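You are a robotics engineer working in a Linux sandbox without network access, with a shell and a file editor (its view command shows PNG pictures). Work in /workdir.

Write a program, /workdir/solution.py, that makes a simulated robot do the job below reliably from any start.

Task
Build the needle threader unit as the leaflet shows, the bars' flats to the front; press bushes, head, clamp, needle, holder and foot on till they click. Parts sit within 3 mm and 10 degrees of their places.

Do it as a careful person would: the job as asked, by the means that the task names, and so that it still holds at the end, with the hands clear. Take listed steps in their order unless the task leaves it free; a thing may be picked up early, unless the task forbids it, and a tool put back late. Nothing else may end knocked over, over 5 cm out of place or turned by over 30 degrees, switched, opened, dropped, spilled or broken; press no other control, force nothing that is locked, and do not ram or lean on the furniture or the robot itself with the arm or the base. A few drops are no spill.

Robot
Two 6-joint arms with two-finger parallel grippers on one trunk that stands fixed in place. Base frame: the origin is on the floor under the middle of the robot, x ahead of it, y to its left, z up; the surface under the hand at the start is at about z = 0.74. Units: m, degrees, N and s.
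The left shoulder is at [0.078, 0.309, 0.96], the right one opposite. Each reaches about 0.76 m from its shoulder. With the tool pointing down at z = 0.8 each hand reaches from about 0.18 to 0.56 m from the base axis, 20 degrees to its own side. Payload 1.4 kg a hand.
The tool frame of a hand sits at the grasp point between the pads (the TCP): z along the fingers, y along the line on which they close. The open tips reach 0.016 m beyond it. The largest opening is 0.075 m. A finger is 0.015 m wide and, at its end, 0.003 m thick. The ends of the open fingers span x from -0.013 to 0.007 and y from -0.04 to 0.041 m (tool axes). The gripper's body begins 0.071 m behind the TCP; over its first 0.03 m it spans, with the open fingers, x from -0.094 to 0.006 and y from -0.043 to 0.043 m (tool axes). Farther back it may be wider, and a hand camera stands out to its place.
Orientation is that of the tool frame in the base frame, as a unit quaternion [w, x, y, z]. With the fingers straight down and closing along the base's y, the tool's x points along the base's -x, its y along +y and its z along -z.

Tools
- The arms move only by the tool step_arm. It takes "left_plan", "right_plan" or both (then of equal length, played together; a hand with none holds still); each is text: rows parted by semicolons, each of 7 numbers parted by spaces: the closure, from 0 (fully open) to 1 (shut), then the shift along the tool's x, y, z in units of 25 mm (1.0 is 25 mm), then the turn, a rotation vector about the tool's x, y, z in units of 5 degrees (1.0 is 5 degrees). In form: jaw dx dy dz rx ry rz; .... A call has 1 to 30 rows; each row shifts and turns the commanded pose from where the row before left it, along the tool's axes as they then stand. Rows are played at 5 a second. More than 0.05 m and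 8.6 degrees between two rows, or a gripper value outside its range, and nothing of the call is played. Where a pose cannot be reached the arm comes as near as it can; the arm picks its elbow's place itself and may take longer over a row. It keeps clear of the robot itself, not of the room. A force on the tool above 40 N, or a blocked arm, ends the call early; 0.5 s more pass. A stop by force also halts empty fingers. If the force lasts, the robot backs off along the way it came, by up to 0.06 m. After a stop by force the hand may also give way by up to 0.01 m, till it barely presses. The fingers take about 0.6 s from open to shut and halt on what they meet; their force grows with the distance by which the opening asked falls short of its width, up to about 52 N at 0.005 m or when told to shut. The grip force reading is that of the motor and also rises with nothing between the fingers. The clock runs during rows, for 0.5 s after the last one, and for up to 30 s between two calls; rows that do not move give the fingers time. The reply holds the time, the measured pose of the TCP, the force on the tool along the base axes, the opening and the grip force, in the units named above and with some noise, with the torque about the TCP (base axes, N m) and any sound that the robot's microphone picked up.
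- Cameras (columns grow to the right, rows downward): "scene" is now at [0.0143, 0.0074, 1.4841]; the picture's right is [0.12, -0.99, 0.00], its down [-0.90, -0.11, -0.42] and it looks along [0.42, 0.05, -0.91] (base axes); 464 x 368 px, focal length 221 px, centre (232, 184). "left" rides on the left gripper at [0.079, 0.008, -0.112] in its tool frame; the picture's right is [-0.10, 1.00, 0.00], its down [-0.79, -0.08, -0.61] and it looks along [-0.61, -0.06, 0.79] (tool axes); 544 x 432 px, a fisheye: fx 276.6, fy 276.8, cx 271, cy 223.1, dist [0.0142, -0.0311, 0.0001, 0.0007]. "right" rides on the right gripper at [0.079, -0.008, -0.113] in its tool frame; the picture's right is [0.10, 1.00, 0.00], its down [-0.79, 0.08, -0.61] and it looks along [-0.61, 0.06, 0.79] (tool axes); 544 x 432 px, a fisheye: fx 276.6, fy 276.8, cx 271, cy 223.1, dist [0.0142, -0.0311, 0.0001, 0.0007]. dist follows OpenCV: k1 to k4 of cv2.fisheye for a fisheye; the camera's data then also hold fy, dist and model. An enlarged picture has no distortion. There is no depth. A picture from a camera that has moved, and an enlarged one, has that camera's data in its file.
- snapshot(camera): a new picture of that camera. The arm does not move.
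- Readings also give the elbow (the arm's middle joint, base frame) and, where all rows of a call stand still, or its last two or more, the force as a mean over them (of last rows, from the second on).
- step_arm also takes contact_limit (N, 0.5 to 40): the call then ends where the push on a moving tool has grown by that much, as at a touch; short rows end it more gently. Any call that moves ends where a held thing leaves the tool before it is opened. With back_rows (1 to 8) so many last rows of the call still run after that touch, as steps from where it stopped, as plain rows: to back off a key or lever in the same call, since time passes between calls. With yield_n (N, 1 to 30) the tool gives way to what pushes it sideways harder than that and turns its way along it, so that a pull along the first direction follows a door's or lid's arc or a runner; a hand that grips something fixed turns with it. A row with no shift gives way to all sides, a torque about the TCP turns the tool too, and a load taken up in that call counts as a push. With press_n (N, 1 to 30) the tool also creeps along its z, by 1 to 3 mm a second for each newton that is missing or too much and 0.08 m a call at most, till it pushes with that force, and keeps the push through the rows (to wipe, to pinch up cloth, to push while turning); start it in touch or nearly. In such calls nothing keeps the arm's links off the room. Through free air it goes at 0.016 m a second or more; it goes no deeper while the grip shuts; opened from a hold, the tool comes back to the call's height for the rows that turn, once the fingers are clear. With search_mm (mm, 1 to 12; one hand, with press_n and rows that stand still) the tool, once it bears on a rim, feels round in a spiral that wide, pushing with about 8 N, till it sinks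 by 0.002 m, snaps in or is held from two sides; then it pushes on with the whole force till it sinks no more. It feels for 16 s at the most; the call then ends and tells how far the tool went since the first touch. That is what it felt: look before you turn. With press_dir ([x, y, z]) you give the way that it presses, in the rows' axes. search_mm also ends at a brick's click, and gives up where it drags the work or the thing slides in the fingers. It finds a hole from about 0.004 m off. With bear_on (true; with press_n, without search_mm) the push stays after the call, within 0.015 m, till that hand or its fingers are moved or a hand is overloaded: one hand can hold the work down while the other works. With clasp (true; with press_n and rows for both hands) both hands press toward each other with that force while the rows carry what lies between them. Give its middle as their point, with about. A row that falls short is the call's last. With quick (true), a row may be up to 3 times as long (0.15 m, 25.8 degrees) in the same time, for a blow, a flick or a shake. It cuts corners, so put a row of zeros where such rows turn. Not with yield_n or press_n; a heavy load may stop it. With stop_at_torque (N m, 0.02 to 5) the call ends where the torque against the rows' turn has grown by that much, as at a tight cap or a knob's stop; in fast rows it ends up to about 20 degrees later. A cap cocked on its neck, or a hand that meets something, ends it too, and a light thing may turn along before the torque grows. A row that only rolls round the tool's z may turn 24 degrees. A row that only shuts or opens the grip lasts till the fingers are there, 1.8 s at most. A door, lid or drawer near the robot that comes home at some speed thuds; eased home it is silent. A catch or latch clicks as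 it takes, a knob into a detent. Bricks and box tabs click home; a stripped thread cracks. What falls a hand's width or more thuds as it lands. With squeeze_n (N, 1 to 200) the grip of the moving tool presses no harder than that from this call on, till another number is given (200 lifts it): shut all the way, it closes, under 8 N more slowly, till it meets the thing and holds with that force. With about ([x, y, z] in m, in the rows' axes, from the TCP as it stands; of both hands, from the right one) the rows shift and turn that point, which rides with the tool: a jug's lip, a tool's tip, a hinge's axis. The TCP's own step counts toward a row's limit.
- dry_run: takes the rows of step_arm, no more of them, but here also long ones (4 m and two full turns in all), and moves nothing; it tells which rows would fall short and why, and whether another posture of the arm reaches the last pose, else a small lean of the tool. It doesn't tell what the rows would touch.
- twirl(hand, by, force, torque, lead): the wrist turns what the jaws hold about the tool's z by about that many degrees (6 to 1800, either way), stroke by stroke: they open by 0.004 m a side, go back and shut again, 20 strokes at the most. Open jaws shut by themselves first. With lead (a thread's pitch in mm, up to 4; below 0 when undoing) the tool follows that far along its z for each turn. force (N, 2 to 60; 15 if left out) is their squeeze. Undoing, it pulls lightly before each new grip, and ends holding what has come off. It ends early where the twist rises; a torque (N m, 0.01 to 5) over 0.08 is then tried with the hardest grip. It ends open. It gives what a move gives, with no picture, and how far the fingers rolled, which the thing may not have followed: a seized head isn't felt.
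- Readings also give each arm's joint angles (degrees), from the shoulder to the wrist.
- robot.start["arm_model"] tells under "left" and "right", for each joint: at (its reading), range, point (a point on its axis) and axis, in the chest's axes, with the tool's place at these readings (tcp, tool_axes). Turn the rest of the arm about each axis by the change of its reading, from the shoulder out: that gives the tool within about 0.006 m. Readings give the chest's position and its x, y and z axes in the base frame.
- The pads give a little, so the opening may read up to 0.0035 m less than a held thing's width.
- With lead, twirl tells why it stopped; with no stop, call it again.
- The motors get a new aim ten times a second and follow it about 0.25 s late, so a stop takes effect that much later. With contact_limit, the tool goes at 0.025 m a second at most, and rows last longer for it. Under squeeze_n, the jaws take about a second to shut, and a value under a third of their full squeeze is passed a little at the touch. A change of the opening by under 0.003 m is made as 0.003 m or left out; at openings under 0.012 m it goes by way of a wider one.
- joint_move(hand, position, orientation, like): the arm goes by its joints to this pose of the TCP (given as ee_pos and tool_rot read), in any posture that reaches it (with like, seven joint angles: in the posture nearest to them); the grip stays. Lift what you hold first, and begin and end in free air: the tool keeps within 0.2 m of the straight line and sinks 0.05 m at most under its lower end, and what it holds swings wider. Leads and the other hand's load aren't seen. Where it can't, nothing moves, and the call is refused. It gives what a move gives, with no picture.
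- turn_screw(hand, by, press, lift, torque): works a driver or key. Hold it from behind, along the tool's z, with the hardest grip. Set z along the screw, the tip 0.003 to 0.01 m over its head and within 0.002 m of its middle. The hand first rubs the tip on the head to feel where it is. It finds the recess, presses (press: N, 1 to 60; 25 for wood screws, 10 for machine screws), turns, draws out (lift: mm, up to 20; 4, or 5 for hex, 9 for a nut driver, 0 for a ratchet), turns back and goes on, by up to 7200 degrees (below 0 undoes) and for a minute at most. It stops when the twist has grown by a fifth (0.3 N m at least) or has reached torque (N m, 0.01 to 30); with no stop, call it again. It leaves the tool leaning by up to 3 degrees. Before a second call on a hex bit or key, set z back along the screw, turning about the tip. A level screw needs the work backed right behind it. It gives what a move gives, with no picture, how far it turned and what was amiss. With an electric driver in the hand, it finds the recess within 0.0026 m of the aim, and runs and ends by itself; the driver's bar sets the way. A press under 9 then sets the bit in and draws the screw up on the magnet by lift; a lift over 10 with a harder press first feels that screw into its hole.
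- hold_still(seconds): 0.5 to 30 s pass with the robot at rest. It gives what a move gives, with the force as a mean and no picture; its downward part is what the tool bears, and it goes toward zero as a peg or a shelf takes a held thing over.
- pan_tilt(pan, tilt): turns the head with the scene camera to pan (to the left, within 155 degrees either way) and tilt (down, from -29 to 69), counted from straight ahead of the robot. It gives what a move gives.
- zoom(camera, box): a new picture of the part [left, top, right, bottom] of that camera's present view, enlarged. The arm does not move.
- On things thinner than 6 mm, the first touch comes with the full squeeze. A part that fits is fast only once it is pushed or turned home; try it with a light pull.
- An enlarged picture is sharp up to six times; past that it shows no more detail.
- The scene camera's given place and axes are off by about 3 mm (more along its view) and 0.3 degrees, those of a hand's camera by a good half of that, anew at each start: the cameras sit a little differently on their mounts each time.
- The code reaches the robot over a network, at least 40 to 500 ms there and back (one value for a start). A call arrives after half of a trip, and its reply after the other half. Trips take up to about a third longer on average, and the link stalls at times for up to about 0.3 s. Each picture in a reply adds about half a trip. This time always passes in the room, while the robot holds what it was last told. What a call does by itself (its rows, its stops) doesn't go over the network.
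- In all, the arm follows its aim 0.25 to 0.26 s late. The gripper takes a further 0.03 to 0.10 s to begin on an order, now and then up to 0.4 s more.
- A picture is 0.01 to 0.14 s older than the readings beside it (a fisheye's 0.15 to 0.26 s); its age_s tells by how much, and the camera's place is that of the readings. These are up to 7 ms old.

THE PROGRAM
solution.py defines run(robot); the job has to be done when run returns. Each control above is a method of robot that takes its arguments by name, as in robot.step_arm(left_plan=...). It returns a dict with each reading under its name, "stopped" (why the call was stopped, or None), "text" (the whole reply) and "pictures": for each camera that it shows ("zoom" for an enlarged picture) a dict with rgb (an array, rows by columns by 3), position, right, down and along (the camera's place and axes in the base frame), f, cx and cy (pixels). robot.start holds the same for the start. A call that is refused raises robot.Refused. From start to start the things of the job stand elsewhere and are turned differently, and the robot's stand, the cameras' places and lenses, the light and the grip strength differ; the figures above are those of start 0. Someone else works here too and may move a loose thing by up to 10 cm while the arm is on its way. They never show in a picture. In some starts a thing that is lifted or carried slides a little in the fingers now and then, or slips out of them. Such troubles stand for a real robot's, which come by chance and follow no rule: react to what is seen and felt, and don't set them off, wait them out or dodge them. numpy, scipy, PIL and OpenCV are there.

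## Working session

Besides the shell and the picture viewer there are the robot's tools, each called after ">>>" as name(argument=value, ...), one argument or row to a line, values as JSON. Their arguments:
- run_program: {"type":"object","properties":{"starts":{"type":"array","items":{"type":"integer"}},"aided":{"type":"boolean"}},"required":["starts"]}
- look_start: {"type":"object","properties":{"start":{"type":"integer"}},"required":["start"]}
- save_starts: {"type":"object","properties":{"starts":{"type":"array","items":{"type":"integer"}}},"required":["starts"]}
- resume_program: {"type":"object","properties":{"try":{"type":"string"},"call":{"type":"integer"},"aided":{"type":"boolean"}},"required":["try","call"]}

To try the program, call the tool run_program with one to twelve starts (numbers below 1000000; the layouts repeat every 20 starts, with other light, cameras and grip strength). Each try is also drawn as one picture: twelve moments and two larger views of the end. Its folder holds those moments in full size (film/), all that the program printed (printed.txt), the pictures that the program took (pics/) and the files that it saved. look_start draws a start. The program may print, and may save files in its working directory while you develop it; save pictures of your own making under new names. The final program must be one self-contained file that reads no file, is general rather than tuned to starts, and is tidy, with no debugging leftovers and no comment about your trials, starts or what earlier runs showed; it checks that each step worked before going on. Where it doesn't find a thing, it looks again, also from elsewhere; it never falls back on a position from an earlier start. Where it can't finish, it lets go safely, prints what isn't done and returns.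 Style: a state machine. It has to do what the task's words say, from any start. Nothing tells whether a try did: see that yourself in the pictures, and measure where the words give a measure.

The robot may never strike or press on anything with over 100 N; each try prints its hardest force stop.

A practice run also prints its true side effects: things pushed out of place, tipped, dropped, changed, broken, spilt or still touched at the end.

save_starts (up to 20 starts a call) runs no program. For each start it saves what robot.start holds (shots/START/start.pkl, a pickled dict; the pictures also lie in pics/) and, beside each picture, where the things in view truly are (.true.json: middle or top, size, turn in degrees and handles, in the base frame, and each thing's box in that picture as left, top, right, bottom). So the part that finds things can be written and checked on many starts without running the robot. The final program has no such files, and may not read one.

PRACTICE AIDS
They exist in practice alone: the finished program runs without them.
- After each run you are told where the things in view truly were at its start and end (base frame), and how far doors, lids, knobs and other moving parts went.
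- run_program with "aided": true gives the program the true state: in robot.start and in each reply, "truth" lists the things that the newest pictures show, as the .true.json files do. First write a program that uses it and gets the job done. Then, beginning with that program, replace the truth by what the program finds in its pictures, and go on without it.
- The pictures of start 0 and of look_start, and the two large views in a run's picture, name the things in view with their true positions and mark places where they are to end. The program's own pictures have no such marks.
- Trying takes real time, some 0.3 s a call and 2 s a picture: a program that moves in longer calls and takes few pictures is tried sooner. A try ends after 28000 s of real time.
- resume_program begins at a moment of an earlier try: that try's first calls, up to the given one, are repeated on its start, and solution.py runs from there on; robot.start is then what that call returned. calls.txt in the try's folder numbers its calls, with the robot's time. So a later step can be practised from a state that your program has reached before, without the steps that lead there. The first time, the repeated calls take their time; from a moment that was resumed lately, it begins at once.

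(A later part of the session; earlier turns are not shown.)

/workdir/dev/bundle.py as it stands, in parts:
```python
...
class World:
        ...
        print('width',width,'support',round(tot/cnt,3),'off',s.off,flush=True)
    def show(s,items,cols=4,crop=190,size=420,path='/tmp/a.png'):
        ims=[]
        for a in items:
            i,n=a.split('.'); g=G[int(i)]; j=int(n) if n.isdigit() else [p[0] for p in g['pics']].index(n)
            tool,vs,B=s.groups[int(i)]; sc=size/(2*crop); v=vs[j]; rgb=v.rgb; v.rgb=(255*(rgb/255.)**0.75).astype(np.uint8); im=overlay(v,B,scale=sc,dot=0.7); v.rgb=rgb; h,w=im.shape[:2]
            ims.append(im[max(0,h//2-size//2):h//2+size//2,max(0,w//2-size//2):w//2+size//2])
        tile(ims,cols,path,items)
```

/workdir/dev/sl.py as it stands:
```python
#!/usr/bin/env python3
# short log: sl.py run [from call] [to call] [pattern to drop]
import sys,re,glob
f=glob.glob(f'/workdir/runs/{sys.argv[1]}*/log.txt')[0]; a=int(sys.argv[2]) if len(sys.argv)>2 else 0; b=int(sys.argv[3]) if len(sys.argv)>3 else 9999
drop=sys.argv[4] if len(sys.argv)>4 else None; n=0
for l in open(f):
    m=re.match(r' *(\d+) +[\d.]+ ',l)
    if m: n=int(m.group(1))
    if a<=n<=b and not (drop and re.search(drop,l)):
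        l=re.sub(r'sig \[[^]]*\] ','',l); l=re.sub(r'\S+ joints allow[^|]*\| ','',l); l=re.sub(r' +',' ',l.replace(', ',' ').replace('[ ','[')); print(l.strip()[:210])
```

>>> run_program(
  starts=[0,24],
)

```text
start 0: the program ran to its end; ended at 1021 s after 688 calls; force stops 0; side effects: tu head is still touched; picture: runs/022_start0/film.png
truly, at the start (base frame, m): threader shaft middle [0.42, 0.14, 0.812], turned -90.0 degrees; needle bar middle [0.421, -0.13, 0.818], turned -90.0 degrees; presser bar middle [0.421, -0.195, 0.835], turned -90.0 degrees; oil ring middle [0.35, -0.13, 0.764], turned -90.0 degrees; presser spring middle [0.35, -0.195, 0.778], turned -90.0 degrees; presser collar middle [0.35, -0.26, 0.765], turned -90.0 degrees; return spring middle [0.42, 0.205, 0.772], turned -90.0 degrees; threader lever middle [0.35, 0.155, 0.766], turned -90.0 degrees; stop collar middle [0.35, 0.23, 0.765], turned -90.0 degrees; bronze bush middle [0.452, -0.088, 0.761], turned 123.0 degrees; bronze bush middle [0.453, 0.095, 0.761], turned -6.0 degrees; threader head middle [0.294, 0.136, 0.767], turned -90.0 degrees; needle clamp middle [0.29, -0.136, 0.77], turned -90.0 degrees; foot holder middle [0.288, -0.195, 0.771], turned -90.0 degrees; zigzag foot middle [0.285, -0.26, 0.765], turned -90.0 degrees; head frame middle [0.35, 0.005, 0.818], turned -90.0 degrees
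truly, at the end (base frame, m): threader shaft middle [0.343, 0.021, 0.838], turned -90.0 degrees; needle bar middle [0.349, -0.007, 0.844], turned -91.0 degrees; presser bar middle [0.368, -0.007, 0.861], turned -90.0 degrees; oil ring middle [0.348, -0.007, 0.861], turned -105.0 degrees; presser spring middle [0.368, -0.007, 0.874], turned -93.0 degrees; presser collar middle [0.367, -0.007, 0.895], turned -58.0 degrees; return spring middle [0.342, 0.021, 0.86], turned -136.0 degrees; threader lever middle [0.342, 0.036, 0.875], turned -88.0 degrees; stop collar middle [0.343, 0.022, 0.883], turned -154.0 degrees; bronze bush middle [0.367, -0.007, 0.849], turned 138.0 degrees; bronze bush middle [0.348, -0.007, 0.849], turned 9.0 degrees; threader head middle [0.346, 0.02, 0.902], turned -91.0 degrees; needle clamp middle [0.29, -0.136, 0.77], turned -90.0 degrees; machine needle middle [0.23, -0.13, 0.772], turned -90.0 degrees; foot holder middle [0.288, -0.195, 0.771], turned -90.0 degrees; zigzag foot middle [0.285, -0.26, 0.765], turned -90.0 degrees
Not done: head, clamp, needle, holder, foot

start 24: the program ran to its end; ended at 652 s after 381 calls; force stops 0; side effects: none; picture: runs/022_start24/film.png
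truly, at the start (base frame, m): threader shaft middle [0.57, 0.24, 0.812], turned -90.0 degrees; needle bar middle [0.571, -0.03, 0.818], turned -90.0 degrees; presser bar middle [0.571, -0.095, 0.835], turned -90.0 degrees; oil ring middle [0.5, -0.03, 0.764], turned -90.0 degrees; presser spring middle [0.5, -0.095, 0.778], turned -90.0 degrees; presser collar middle [0.5, -0.16, 0.765], turned -90.0 degrees; return spring middle [0.57, 0.305, 0.772], turned -90.0 degrees; threader lever middle [0.5, 0.255, 0.766], turned -90.0 degrees; stop collar middle [0.5, 0.33, 0.765], turned -90.0 degrees; bronze bush middle [0.55, 0.357, 0.761], turned -161.0 degrees; bronze bush middle [0.403, 0.009, 0.761], turned -150.0 degrees; threader head middle [0.444, 0.236, 0.767], turned -90.0 degrees; needle clamp middle [0.44, -0.036, 0.77], turned -90.0 degrees; foot holder middle [0.438, -0.095, 0.771], turned -90.0 degrees; zigzag foot middle [0.435, -0.16, 0.765], turned -90.0 degrees; head frame middle [0.5, 0.105, 0.818], turned -90.0 degrees
truly, at the end (base frame, m): threader shaft middle [0.492, 0.121, 0.847], turned -106.0 degrees; needle bar middle [0.499, 0.093, 0.844], turned -87.0 degrees; presser bar middle [0.517, 0.093, 0.861], turned -90.0 degrees; oil ring middle [0.5, -0.03, 0.764], turned -90.0 degrees; presser spring middle [0.517, 0.093, 0.874], turned -44.0 degrees; presser collar middle [0.5, -0.16, 0.765], turned -90.0 degrees; return spring middle [0.57, 0.305, 0.772], turned -90.0 degrees; threader lever middle [0.5, 0.255, 0.766], turned -90.0 degrees; stop collar middle [0.5, 0.33, 0.765], turned -90.0 degrees; bronze bush middle [0.498, 0.093, 0.849], turned -172.0 degrees; bronze bush middle [0.517, 0.093, 0.849], turned -134.0 degrees;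 threader head middle [0.444, 0.236, 0.767], turned -90.0 degrees; needle clamp middle [0.44, -0.036, 0.77], turned -90.0 degrees; foot holder middle [0.438, -0.095, 0.771], turned -90.0 degrees; zigzag foot middle [0.435, -0.16, 0.765], turned -90.0 degrees; head frame middle [0.5, 0.105, 0.818], turned -90.0 degrees
Not done: return spring, oil ring, lever, presser collar, stop collar, head, clamp, needle, holder, foot
```

```bash
cd /workdir && dev/sl.py 022_start0 0 9999 'fit|nudge|slide|CHOOSE|PLAN|GRASP|CARRY|CHECK|real' | cut -c1-150; grep real runs/022_start0/log.txt | tail -1; echo; dev/sl.py 022_start0 36 85 'real'
```

```text
0 0.0 SURVEY
27 45.7 SEARCH rear bush
35 46.8 APPROACH rear bush right (30 12) (45 12) at [452. -88. 753.]
60 82.3 LIFT rear bush gap 14.7 off [85.17 -80.89 -87.53] tilt [0.19 -0.16] yaw 0.4 hold [0.11 0.11 -0.07 -0.38 0.48 0.11]
64 91.2 ALIGN rear bush gap 14.7 off [-2.31 -1.05 19.77] tilt [0.34 0.2 ] yaw 15.4 hold [-0.02 0.03 0.09 -0.47 0.52 0.4 ]
92 114.8 ENGAGE rear bush gap 14.7 off [1.61 1.48 14.61] tilt [0.06 -0.04] yaw 15.9
99 123.5 ALIGN rear bush gap 14.7 off [-0.28 -0.18 14.62] tilt [0.47 0.27] yaw 15.0 hold [-0.13 -0.07 0.18 -0.36 0.64 0.13]
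105 128.9 ENGAGE rear bush gap 14.7 off [1.04 0.98 13.53] tilt [0.03 -0.15] yaw 15.2
107 132.1 INSERT rear bush gap 14.7 off [-0.54 0.16 4.98] tilt [0.97 0.66] yaw 15.3
110 136.3 PRESS rear bush gap 14.7 off [-0.08 -0.03 1.35] tilt [0.06 -0.07] yaw 15.0
115 142.8 !! step_arm None heard: snap
117 144.4 RELEASE rear bush gap 14.7 off [-0.3 -0.36 0.56] tilt [0.18 -0.01] yaw 14.9
120 149.3 APPROACH front bush left (-29 16) (-15 16) at [453. 94. 753.]
139 183.7 LIFT front bush gap 14.7 off [104.86 101.85 -86.97] tilt [0.17 -0.2 ] yaw 0.7 hold [0.3 -0.15 -0.24 0.06 0.08 0.51]
143 193.2 ALIGN front bush gap 14.7 off [-1.2 -0.18 22.08] tilt [0.32 0.05] yaw 14.8 hold [0.14 -0.14 -0.17 -0.06 0.2 0.93]
147 197.7 ENGAGE front bush gap 14.7 off [0.59 -0.66 13.4 ] tilt [0.13 -0.2 ] yaw 14.7
150 202.2 INSERT front bush gap 14.7 off [-0.32 0.22 2.96] tilt [0.84 -1.06] yaw 14.5
153 206.0 PRESS front bush gap 14.7 off [-0.33 -0.05 1.5 ] tilt [-0.11 -0.01] yaw 14.8
158 212.4 !! step_arm None heard: snap
160 214.0 RELEASE front bush gap 14.7 off [-0.21 0.1 0.18] tilt [-0.03 -0.09] yaw 14.7
163 219.0 APPROACH presser bar right (24 30) (24 30) at [420. -195. 753.]
185 254.9 LIFT presser bar gap 6.0 off [ 52.86 -187.73 -25.8 ] tilt [0. -0.27] yaw 0.6 hold [-0.31 0.14 -0.25 0.14 -0.02 0.98]
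189 265.5 ALIGN presser bar gap 6.0 off [0.02 -2.09 88.04] tilt [-0.37 -0.3 ] yaw 2.3 hold [-0.34 0.29 -0.9 0.51 -0.41 2.98]
191 268.4 ENGAGE presser bar gap 6.0 off [1.26 0.83 83.46] tilt [0.2 0.21] yaw -0.3
194 273.1 INSERT presser bar gap 6.0 off [1.42 0. 73.52] tilt [1.03 1.04] yaw -0.3
200 287.2 RELEASE presser bar gap 6.0 off [0.71 0.27 -0.22] tilt [0.05 0.08] yaw -0.3
203 291.9 APPROACH needle bar right (24 35) (24 35) at [420. -130. 753.]
219 314.8 LIFT needle bar gap 6.0 off [ 72.02 -123.04 -25.8 ] tilt [-0.03 0.14] yaw 0.5 hold [-0.29 0.13 0.78 0.14 -0.02 0.59]
223 323.6 ALIGN needle bar gap 6.0 off [-1.69 0.64 89.63] tilt [0.95 0.69] yaw 1.5 hold [-0.18 0.16 0.28 -0.55 1.23 1.87]
227 328.1 ENGAGE needle bar gap 6.0 off [0.86 0.84 81.64] tilt [0.53 0.04] yaw -0.7
229 331.3 INSERT needle bar gap 6.0 off [-0.24 -0.08 73.03] tilt [1.32 0.98] yaw -0.6
237 349.2 RELEASE needle bar gap 6.0 off [2.1 1.38 3.55] tilt [-1.92 -1.18] yaw -0.1
240 354.2 APPROACH shaft left (-8 25) (-8 25) at [421. 140. 753.]
255 386.8 LIFT shaft gap 3.7 off [78.03 119.07 -25.8 ] tilt [0. -0.24] yaw -0.1 hold [0.06 0.03 0.54 0.01 0.08 -0.23]
259 397.4 ALIGN shaft gap 3.7 off [-3.5 -1.5 80.71] tilt [0.52 -0.44] yaw -1.8 hold [0.21 0.12 0.17 0.13 0.19 -1.29]
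267 405.1 ENGAGE shaft gap 3.7 off [0.51 -1.03 74.32] tilt [0.45 -0.64] yaw 0.5
270 409.6 INSERT shaft gap 3.7 off [-0.32 -0.06 67.45] tilt [1.08 -1.52] yaw 0.5
276 422.8 RELEASE shaft gap 3.7 off [0.86 -0.11 0.54] tilt [-0.26 -0.12] yaw -0.7
277 424.6 !! step_arm None heard: pop
278 427.6 !! step_arm None heard: snap
279 427.6 APPROACH presser spring right (15 16) (15 16) at [350. -195. 761.]
297 462.0 LIFT presser spring gap 11.7 off [-17. -187.77 -95.79] tilt [-0.04 0.71] yaw -0.0 hold [-0.39 -0.17 0.66 -0.64 -0.04 -0.7 ]
301 471.7 ALIGN presser spring gap 11.7 off [ 1.59 0.53 104.79] tilt [0.28 -1.03] yaw -0.2 hold [-0.36 -0.07 0.37 -0.06 0.27 -0.72]
309 479.6 ENGAGE presser spring gap 11.7 off [0.32 0.08 89.7 ] tilt [0.12 0. ] yaw 0.1
311 482.7 INSERT presser spring gap 11.7 off [-0.05 0.46 82.41] tilt [0.93 0.74] yaw 0.2
319 501.1 RELEASE presser spring gap 11.7 off [1.88 0.88 0.29] tilt [-0.19 -0.22] yaw -0.1
322 507.6 APPROACH return spring left (-15 30) (-90 30) at [421. 205. 761.]
338 539.8 LIFT return spring gap 8.7 off [77.97 183.8 -87.79] tilt [0.32 -0.49] yaw -0.0 hold [-0.02 0.08 -0.82 0.01 0.29 -0.34]
342 550.1 ALIGN return spring gap 8.7 off [-0.22 3.32 61.45] tilt [-0.46 -1.26] yaw -74.8 hold [-0.21 0.06 -0.92 0.57 1.45 -0.3 ]
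352 559.8 ENGAGE return spring gap 8.7 off [0.75 -0.73 52.31] tilt [0.1 -0.05] yaw -74.3
355 564.4 INSERT return spring gap 8.7 off [-1.22 0.01 41.57] tilt [1.43 -1.08] yaw -74.4
360 574.5 RELEASE return spring gap 8.7 off [0.09 -1.47 2.36] tilt [-0.03 0.07] yaw -75.3
361 577.1 !! step_arm None heard: pop
362 580.9 !! step_arm None heard: snap
363 580.9 APPROACH oil ring right (30 35) (15 35) at [350. -130. 761.]
394 626.3 LIFT oil ring gap 13.1 off [ 1.9 -122.59 -95.77] tilt [-0.14 0.39] yaw 0.0 hold [0.15 0.21 -0.23 0.43 0.24 0.51]
398 635.6 ALIGN oil ring gap 13.1 off [0.81 2.28 69.17] tilt [-0.08 -0.16] yaw -14.9 hold [0.3 0.24 -0.32 0.33 0.31 0.66]
404 642.0 ENGAGE oil ring gap 13.1 off [0.54 0.77 57.28] tilt [-0.22 0.33] yaw -14.5
406 645.1 INSERT oil ring gap 13.1 off [0.19 -0.17 48.4 ] tilt [0.69 1.41] yaw -14.4
412 657.8 RELEASE oil ring gap 13.1 off [1.24 0.93 0.66] tilt [-0.57 -0.4 ] yaw -14.6
415 662.6 APPROACH lever left (0 30) (0 30) at [351. 140. 761.]
433 694.1 LIFT lever gap 41.6 off [ 7.98 119.09 -109.82] tilt [-0.02 -0.02] yaw -0.0 hold [0.41 -0. -0.24 -0.24 0.45 -0.02]
437 702.8 ALIGN lever gap 41.6 off [-0.46 0.17 37.66] tilt [0.73 0.06] yaw -0.2 hold [0.56 -0. -0.38 -0.19 0.74 0.04]
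465 726.2 ENGAGE lever gap 41.6 off [0.46 -1. 30.92] tilt [-0.58 -1.49] yaw -1.6
467 729.4 INSERT lever gap 41.6 off [-0.29 -0.02 20.95] tilt [0.38 -2.8 ] yaw -1.8
471 736.4 RELEASE lever gap 41.6 off [0.71 -0.1 1.54] tilt [-0.42 -0.09] yaw -0.2
474 741.2 APPROACH presser collar right (0 25) (30 25) at [350. -260. 761.]
505 784.4 LIFT presser collar gap 13.1 off [-16.85 -252.55 -129.76] tilt [-0.05 0.7 ] yaw -0.0 hold [0.63 0.05 -0.1 -0.15 -0.1 0.09]
509 793.7 ALIGN presser collar gap 13.1 off [0.73 -0.26 68.9 ] tilt [-0.7 -0.24] yaw 29.9 hold [0.41 0.03 -0. -0.36 -0.32 -0.08]
513 798.4 ENGAGE presser collar gap 13.1 off [0.12 0.44 56.97] tilt [0.06 0.24] yaw 29.7
514 800.1 INSERT presser collar gap 13.1 off [-0.49 0.67 46.39] tilt [1.23 1.23] yaw 29.7
519 810.4 RELEASE presser collar gap 13.1 off [0.34 -0.04 0.56] tilt [-0.09 -0.04] yaw 30.0
522 815.9 APPROACH stop collar left (-15 25) (-60 25) at [351. 230. 761.]
553 860.0 LIFT stop collar gap 9.9 off [ 7.87 208.59 -117.79] tilt [-0.05 -0.48] yaw -0.0 hold [0.32 -0.02 -0.31 -0.04 0.17 0.11]
557 868.6 ALIGN stop collar gap 9.9 off [-1.42 -1.1 31.42] tilt [0.01 -0.32] yaw -44.8 hold [0.19 -0.09 -0.24 -0.08 0.43 -0.06]
585 892.6 ENGAGE stop collar gap 9.9 off [0.53 -0.9 22.38] tilt [-1.21 -1.91] yaw -44.6
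587 895.8 INSERT stop collar gap 9.9 off [-0.8 -1.12 13.26] tilt [-0.21 -2.77] yaw -44.7
589 898.4 RELEASE stop collar gap 9.9 off [-0.41 -0.57 1.09] tilt [-0.5 -0.45] yaw -45.1
592 903.2 APPROACH head right (90 20) (90 20) at [291. 140. 761.]
624 949.6 LIFT head gap 7.6 off [-52.01 119.03 -126.79] tilt [0.12 0.19] yaw 0.2 hold [-0.1 0.21 0.44 -0.37 -0.77 0.33]
628 958.4 ALIGN head gap 7.6 off [1.42 1.17 18.13] tilt [1.18 0.52] yaw -0.2 hold [-0.06 0.09 0.52 -0.41 -0.41 0.28]
640 969.1 ENGAGE head gap 7.6 off [0.62 0.45 13.18] tilt [1.03 0.19] yaw -0.5
647 977.8 ALIGN head gap 7.6 off [-1.23 0.77 16.74] tilt [-0.09 0.48] yaw 0.4 hold [-0.25 0.16 0.57 -0.38 0.26 0.3 ]
655 985.0 ENGAGE head gap 7.6 off [0.57 0.66 13.75] tilt [-0.47 0.51] yaw -0.5
662 993.7 ALIGN head gap 7.6 off [-0.3 2.02 18.08] tilt [0.18 -0.02] yaw 0.3 hold [-0.21 0.2 0.48 -0.4 0.43 0.25]
670 1000.9 ENGAGE head gap 7.6 off [0.53 0.93 13.61] tilt [-0.02 0.37] yaw -0.7
677 1009.5 ALIGN head gap 7.6 off [-0.28 0.68 18.74] tilt [-0.18 -0.11] yaw 0.4 hold [-0.21 0.22 0.48 -0.39 0.46 0.33]
683 1015.1 ENGAGE head gap 7.6 off [0.48 0.52 13.35] tilt [0.02 0.17] yaw -1.4
688 1021.1 FINISH head
# real 1449

39 62.2 fit W all 0.54/2023 right [2.8 -1.5 2.1 -0.1 0.3 -0.0]
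40 62.2 fit Z all 0.66/743 part 0.76/167 right [-0.1 0.0 0.5 -0.0 0.1 -0.1] rear bush [0.1 -0.4 -0.1 -0.5 0.2 -1.0]
40 62.2 GRASP rear bush
41 65.6 slide 20 miss [-0.52 -0.8 -2.67 -0.29 0.47 -0.08] F [0.6 0.7 -0.3] gap 29.9
42 65.6 fit Z all 0.70/709 part 0.69/178 right [-0.2 -1.0 0.2 -0.1 0.1 0.2] rear bush [0.0 -0.0 -0.2 -0.3 0.3 0.3]
43 68.7 slide 17 miss [-1.43 0.23 -1.98 -0.39 0.23 0.28] F [-0.6 -0.2 1.7] gap 29.9
44 68.7 fit Z all 0.68/650 part 0.73/181 right [0.2 0.2 0.0 0.0 -0.0 0.0] rear bush [0.2 0.1 -0.2 -0.1 0.2 0.7]
45 70.3 nudge [-0.7 0.4 -1.7 -0.4 0.4 1. ] ask [0. 0.19 0. 0. -0.18 0. ]
46 70.3 fit Z all 0.69/661 part 0.72/185 right [0.1 -0.4 0.1 0.0 -0.0 0.1] rear bush [0.1 0.1 -0.1 0.0 0.2 1.4]
47 71.9 nudge [-0.5 0.6 -1.7 -0.4 0.4 2.4] got [-0. 0. 0.04 -0.05 0.01 0.01] ask [0. 0.11 0. 0. -0.42 -1.2 ]
48 71.9 fit Z all 0.65/674 part 0.71/186 right [0.1 -0.1 0.2 0.0 0.0 -0.0] rear bush [-0.0 -0.0 0.0 -0.1 0.2 0.0]
49 73.4 nudge [-0.5 0.6 -1.7 -0.3 0.4 1.6] got [0.02 0.01 -0.02 0.05 -0.14 -0.81] ask [0. 0.17 0. 0. -0.2 0. ]
50 73.4 fit Z all 0.65/650 part 0.73/180 right [-0.1 0.7 0.0 -0.0 -0.0 -0.1] rear bush [0.1 0.0 -0.1 -0.1 0.2 -1.2]
51 75.0 nudge [-0.1 0.4 -1.6 -0.4 0.3 0.4] got [-0. 0.01 0.04 -0.04 -0.11 -0.01] ask [0. 0.15 0. 0. 0. 0.34]
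52 75.0 fit Z all 0.65/646 part 0.74/167 right [0.1 -0.6 -0.1 0.0 -0.0 0.1] rear bush [0.0 0.1 -0.1 0.1 0.2 0.8]
53 76.6 nudge [0.5 0.7 -0. -0.4 0.1 1.4] got [-0.01 0.22 0. -0.04 -0.01 0.17] ask [0. -0. 0. -0.13 0. 0.26]
54 76.6 fit Z all 0.69/623 part 0.71/168 right [-0.3 0.4 -0.1 -0.0 -0.0 -0.1] rear bush [0.1 0.0 -0.1 0.1 0.1 1.2]
55 78.1 nudge [0. 0.1 -0.2 -0.5 0.3 2.9] got [-0.01 -0.03 0.05 -0.22 -0.03 0.34] ask [0. 0. 0. 0. -0.31 -1.2 ]
56 78.1 fit Z all 0.63/664 part 0.73/171 right [-0.0 -0.6 -0.1 0.0 0.0 0.0] rear bush [-0.0 0.0 0.0 -0.0 -0.0 -0.5]
57 79.8 nudge [-0. 0.5 -0.3 -0.4 0.3 1.6] got [0.03 -0.01 -0.02 0.07 -0.03 -0.82] ask [0. 0. 0. 0. -0.12 0. ]
58 79.8 fit Z all 0.64/650 part 0.73/165 right [-0.1 -0.1 -0.0 0.0 -0.0 0.0] rear bush [-0.0 0.0 0.0 0.1 0.0 -0.6]
58 79.8 nudge [0.1 0.1 -0.2 -0.6 0.3 0.9] got [0. 0.01 0.01 -0.02 -0.15 -0.03] OK
60 82.3 fit Z all 0.63/624 part 0.71/142 right [0.0 -0.1 0.0 -0.0 -0.0 -0.0] rear bush [-0.1 0.1 0.0 0.2 0.2 -0.8]
60 82.3 LIFT rear bush gap 14.7 off [85.17 -80.89 -87.53] tilt [0.19 -0.16] yaw 0.4 hold [0.11 0.11 -0.07 -0.38 0.48 0.11]
61 85.5 slide 23 miss [1.01 1.03 5.7 0.27 -0.52 0.04] F [1.1 0.6 -1.7] gap 14.7
61 85.5 CARRY rear bush gap 14.7 off [83.92 -82.05 -70.24] tilt [0.71 0.1 ] yaw 0.3
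63 91.2 fit W all 0.52/2174 part 0.43/98 right [0.8 0.5 -0.0 0.2 0.0 -0.1] rear bush [0.1 -0.1 -0.2 -0.2 0.5 -0.0]
64 91.2 fit Z all 0.56/1415 part 0.70/174 right [0.0 -0.1 0.7 -0.0 -0.1 -0.1] rear bush [-0.2 -0.0 0.4 0.1 -0.5 0.3]
64 91.2 ALIGN rear bush gap 14.7 off [-2.31 -1.05 19.77] tilt [0.34 0.2 ] yaw 15.4 hold [-0.02 0.03 0.09 -0.47 0.52 0.4 ]
65 94.2 slide 7 miss [1.54 -0.34 0.98 0.12 -0.32 -0.34] F [-0.4 0.2 -0.1] gap 14.7
66 94.2 fit Z all 0.54/1403 part 0.76/179 right [-0.0 -0.4 -0.1 -0.0 -0.0 0.0] rear bush [-0.0 -0.0 0.0 0.1 0.1 -0.1]
67 95.8 nudge [1.6 0.3 0.2 0.1 -0.4 -0.1] ask [0. 0. -0.24 0. 0. -0.88]
68 95.8 fit Z all 0.55/1405 part 0.76/181 right [0.1 -0.4 0.1 -0.0 0.0 0.1] rear bush [-0.0 -0.0 0.1 0.0 0.0 0.0]
69 97.4 nudge [1.1 0.7 0.2 0.2 -0.3 -0.9] got [0. 0.05 -0.05 0.03 0.02 -0.71] ask [0. -0. -0.23 0. 0. -0.21]
70 97.4 fit Z all 0.55/1421 part 0.74/178 right [-0.1 -0.0 -0.1 -0.0 -0.0 0.0] rear bush [-0.0 -0.1 -0.0 0.0 -0.0 -0.1]
71 98.9 nudge [0.4 0.6 -0.5 0.2 -0.2 -1.3] got [0. -0.03 -0.13 0.04 -0.01 -0.44] ask [0. 0.16 -0.17 0. 0. 0.18]
72 98.9 fit Z all 0.56/1418 part 0.76/181 right [-0.0 0.5 -0.0 0.0 -0.0 -0.1] rear bush [-0.0 -0.0 -0.0 -0.0 0.0 0.1]
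73 100.5 nudge [0.5 0.6 -0.3 0.2 -0.2 -1.3] got [-0.01 0.03 0.01 -0. -0.02 0.07] ask [0. 0.13 -0.18 0. 0. 0.14]
74 100.5 fit Z all 0.55/1405 part 0.77/177 right [-0.2 0.5 0.0 -0.0 0.0 -0.0] rear bush [-0.0 0.0 0.0 -0.1 -0.0 0.1]
75 102.1 nudge [0.8 0.8 1.9 0.4 -0.4 -1.2] got [0.01 0.34 -0.04 -0.03 0.03 0.08] ask [0. -0.18 -0.12 0. 0. 0.08]
76 102.1 fit Z all 0.55/1422 part 0.74/179 right [-0.0 0.2 0.2 0.0 0.0 -0.0] rear bush [-0.0 0.0 0.0 -0.0 0.0 -0.0]
77 103.7 nudge [0.6 0.5 1.6 0.4 -0.4 -1.2] got [-0. 0.01 -0.08 0.01 0. 0.07] ask [0. -0.23 0. 0. 0. 0. ]
78 103.7 fit Z all 0.55/1400 part 0.76/179 right [0.1 -0.1 -0.1 -0.0 -0.0 -0.0] rear bush [-0.0 -0.0 -0.0 0.1 0.0 -0.0]
79 105.3 nudge [0.6 0.6 1.5 0.3 -0.4 -1.2] got [-0.01 -0.04 0.03 -0. -0.02 -0.01] ask [0. -0.22 0. 0. 0. 0. ]
80 105.3 fit Z all 0.54/1395 part 0.74/179 right [-0.0 -0.4 -0.0 0.0 0.0 0.0] rear bush [-0.0 0.0 0.0 0.0 0.0 0.0]
81 106.9 nudge [0.6 0.6 1.4 0.3 -0.4 -1.2] got [-0. -0.02 0.01 -0. 0. -0.01] ask [0. -0.21 0. 0. 0. 0. ]
82 106.9 fit Z all 0.55/1403 part 0.74/178 right [0.0 0.2 0.1 0.0 0.0 -0.0] rear bush [0.0 -0.0 0.0 0.0 -0.0 0.1]
83 108.5 nudge [0.3 0.4 -0.1 0.1 -0.2 -1.2] got [-0. -0.22 -0. 0. -0.01 -0.01] ask [0. 0. 0. 0. 0. 0.06]
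84 108.5 fit Z all 0.56/1404 part 0.74/181 right [0.0 0.1 0.0 -0.0 -0.0 -0.0] rear bush [0.0 0.0 -0.0 -0.1 -0.0 -0.1]
85 110.0 nudge [0.4 0.4 -0. 0.2 -0.2 -1. ] got [0. -0. 0.03 -0.01 0.01 0.09] ask [0. 0. -0.11 0. 0. 0. ]
```

```bash
cd /workdir && cat > dev/ov.py <<'E'
#!/usr/bin/env python3
# ov.py run cols n1 n2 ...   (r prefix: raw picture)
import sys,glob,cv2,numpy as np
d=glob.glob(f'/workdir/runs/{sys.argv[1]}*')[0]; cols=int(sys.argv[2]); ims=[]
for n in sys.argv[3:]:
    f=sorted(glob.glob(d+'/ov/*.jpg'),key=lambda p:abs(int(p[-8:-4])-int(n)))[0]
    im=cv2.imread(f)[::-1,::-1].copy(); cv2.putText(im,f[-8:-4],(3,16),0,0.55,(255,0,255),2); ims.append(im)
H=max(i.shape[0] for i in ims);W=max(i.shape[1] for i in ims)
M=np.zeros((H*((len(ims)+cols-1)//cols),W*cols,3),np.uint8)
for k,i in enumerate(ims): M[(k//cols)*H:(k//cols)*H+i.shape[0],(k%cols)*W:(k%cols)*W+i.shape[1]]=i
cv2.imwrite('/tmp/a.png',M)
E
chmod +x dev/ov.py; dev/ov.py 022_start0 3 622 640 645 276 279 360; dev/sl.py 022_start0 636 648 real;  dev/sl.py 022_start0 270 279 real; dev/sl.py 022_start0 358 363 real
```

```text
636 966.0 fit Z all 0.23/2038 part 0.36/285 right [-0.0 0.3 0.4 -0.0 -0.0 -0.0] head [0.0 0.0 -0.0 0.0 -0.1 -0.1]
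637 967.5 nudge [-0.1 0.3 1.2 0.3 -1.2 0.2] got [-0.01 -0.21 -0.07 0.03 -0.05 -0.34] ask [0. -0.21 0. 0. 0. 0.21]
638 967.5 fit Z all 0.23/2036 part 0.36/294 right [0.3 -0.0 0.1 0.0 0.1 0.1] head [0.0 0.0 -0.0 0.0 -0.1 -0.0]
639 969.1 nudge [-0. 0.1 0.5 0.3 -1.2 0.4] got [0.01 -0.09 -0.03 0.02 0.03 0.25] ask [0. -0.11 0. 0. 0. 0. ]
640 969.1 fit Z all 0.23/2038 part 0.37/283 right [0.1 0.0 -0.1 0.0 0.0 -0.0] head [0.0 0.0 -0.0 0.0 -0.0 -0.1]
640 969.1 nudge [-0.2 0. -0.2 0.2 -1. 0.4] got [0.01 -0.09 -0.02 0.02 0.02 -0.01] OK
640 969.1 ENGAGE head gap 7.6 off [0.62 0.45 13.18] tilt [1.03 0.19] yaw -0.5
645 975.0 fit Z all 0.26/1911 part 0.36/274 right [0.4 -0.9 -0.7 0.0 -0.1 0.1] head [-0.1 -0.0 0.1 0.1 0.2 -0.0]
646 977.8 slide 11 miss [1.36 -1.56 1.47 0.32 0.01 -0.3 ] F [0.6 -0.4 0.7] gap 7.6
647 977.8 fit Z all 0.21/2102 part 0.37/287 right [-0.0 0.6 -0.2 0.1 0.0 -0.1] head [-0.0 -0.1 0.0 -0.1 -0.0 0.1]
647 977.8 ALIGN head gap 7.6 off [-1.23 0.77 16.74] tilt [-0.09 0.48] yaw 0.4 hold [-0.25 0.16 0.57 -0.38 0.26 0.3 ]
648 980.2 slide 3 miss [-0.07 -2.16 -2. -0.24 0.47 -0.37] F [-0.2 0.4 0.8] gap 7.6
270 409.6 INSERT shaft gap 3.7 off [-0.32 -0.06 67.45] tilt [1.08 -1.52] yaw 0.5
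271 412.5 slide 15 miss [-0.71 0.93 2.37 -0.46 0.01 -0.07] F [1.2 -2.2 0.2] gap 3.7
272 415.4 slide 15 miss [-0.38 0.17 -0.6 -0.08 0.24 -0.01] F [0.5 0.4 -0.1] gap 3.7
273 418.0 slide 15 miss [-0.74 -0.33 -1.21 0.1 0.35 -0.27] F [-0.8 0.6 0.4] gap 3.7
274 420.6 slide 15 miss [0.07 0.65 -0.18 -0.09 0.37 0.12] F [0.5 0.1 0.5] gap 3.7
275 422.8 slide 8 miss [0.01 0.55 -1.26 -0.08 0.25 0.05] F [0.1 0.2 0.1] gap 3.7
276 422.8 fit Z all 0.67/1662 part 0.63/215 left [-0.1 0.5 -0.1 -0.1 -0.1 -0.0] shaft [0.0 0.1 -0.0 0.1 0.1 -0.7]
276 422.8 RELEASE shaft gap 3.7 off [0.86 -0.11 0.54] tilt [-0.26 -0.12] yaw -0.7
277 424.6 !! step_arm None heard: pop
278 427.6 !! step_arm None heard: snap
278 427.6 slide 35 miss [0.53 1.15 1.27 -0.35 -0.2 0.27] F [0.2 -0.1 -0.5] gap 14.7
278 427.6 CHECK shaft gap 14.7 off [0. 0. 0.] tilt [-0. -0.] yaw -0.0
279 427.6 fit Z all 0.67/1656 part 0.73/217 left [0.6 -0.0 0.0 0.1 0.0 0.0] shaft [0.1 0.1 -0.7 -0.1 0.4 -0.2]
279 427.6 CHOOSE shaft
279 427.6 PLAN presser spring
279 427.6 APPROACH presser spring right (15 16) (15 16) at [350. -195. 761.]
358 572.5 slide 12 miss [0.3 1.02 -3.76 0.01 0.08 0.06] F [-1.2 1.6 3.4] gap 8.7
359 574.5 slide 4 miss [-0.3 0.62 -3.58 0.24 0.18 -0.11] F [-1.2 2.6 6.3] gap 8.7
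360 574.5 fit Z all 0.36/1400 part 0.37/158 left [-0.8 -0.7 1.1 0.1 -0.0 0.1] return sp [0.0 0.1 -0.0 -0.1 0.0 -0.4]
360 574.5 RELEASE return spring gap 8.7 off [0.09 -1.47 2.36] tilt [-0.03 0.07] yaw -75.3
361 577.1 !! step_arm None heard: pop
362 580.9 !! step_arm None heard: snap
362 580.9 slide 50 miss [0.47 1.14 0.63 -0.03 -0.18 0.03] F [-0.1 -1.4 -0.7] gap 23.7
362 580.9 CHECK return spring gap 23.7 off [-0. 0. 0.] tilt [-0. -0.] yaw -75.0
363 580.9 fit Z all 0.42/2174 part 0.14/151 left [0.3 -0.2 -0.1 -0.1 -0.1 0.1] return sp [-0.1 -0.3 -1.7 1.0 -0.5 0.5]
363 580.9 CHOOSE return spring
363 580.9 PLAN oil ring
363 580.9 APPROACH oil ring right (30 35) (15 35) at [350. -130. 761.]
```

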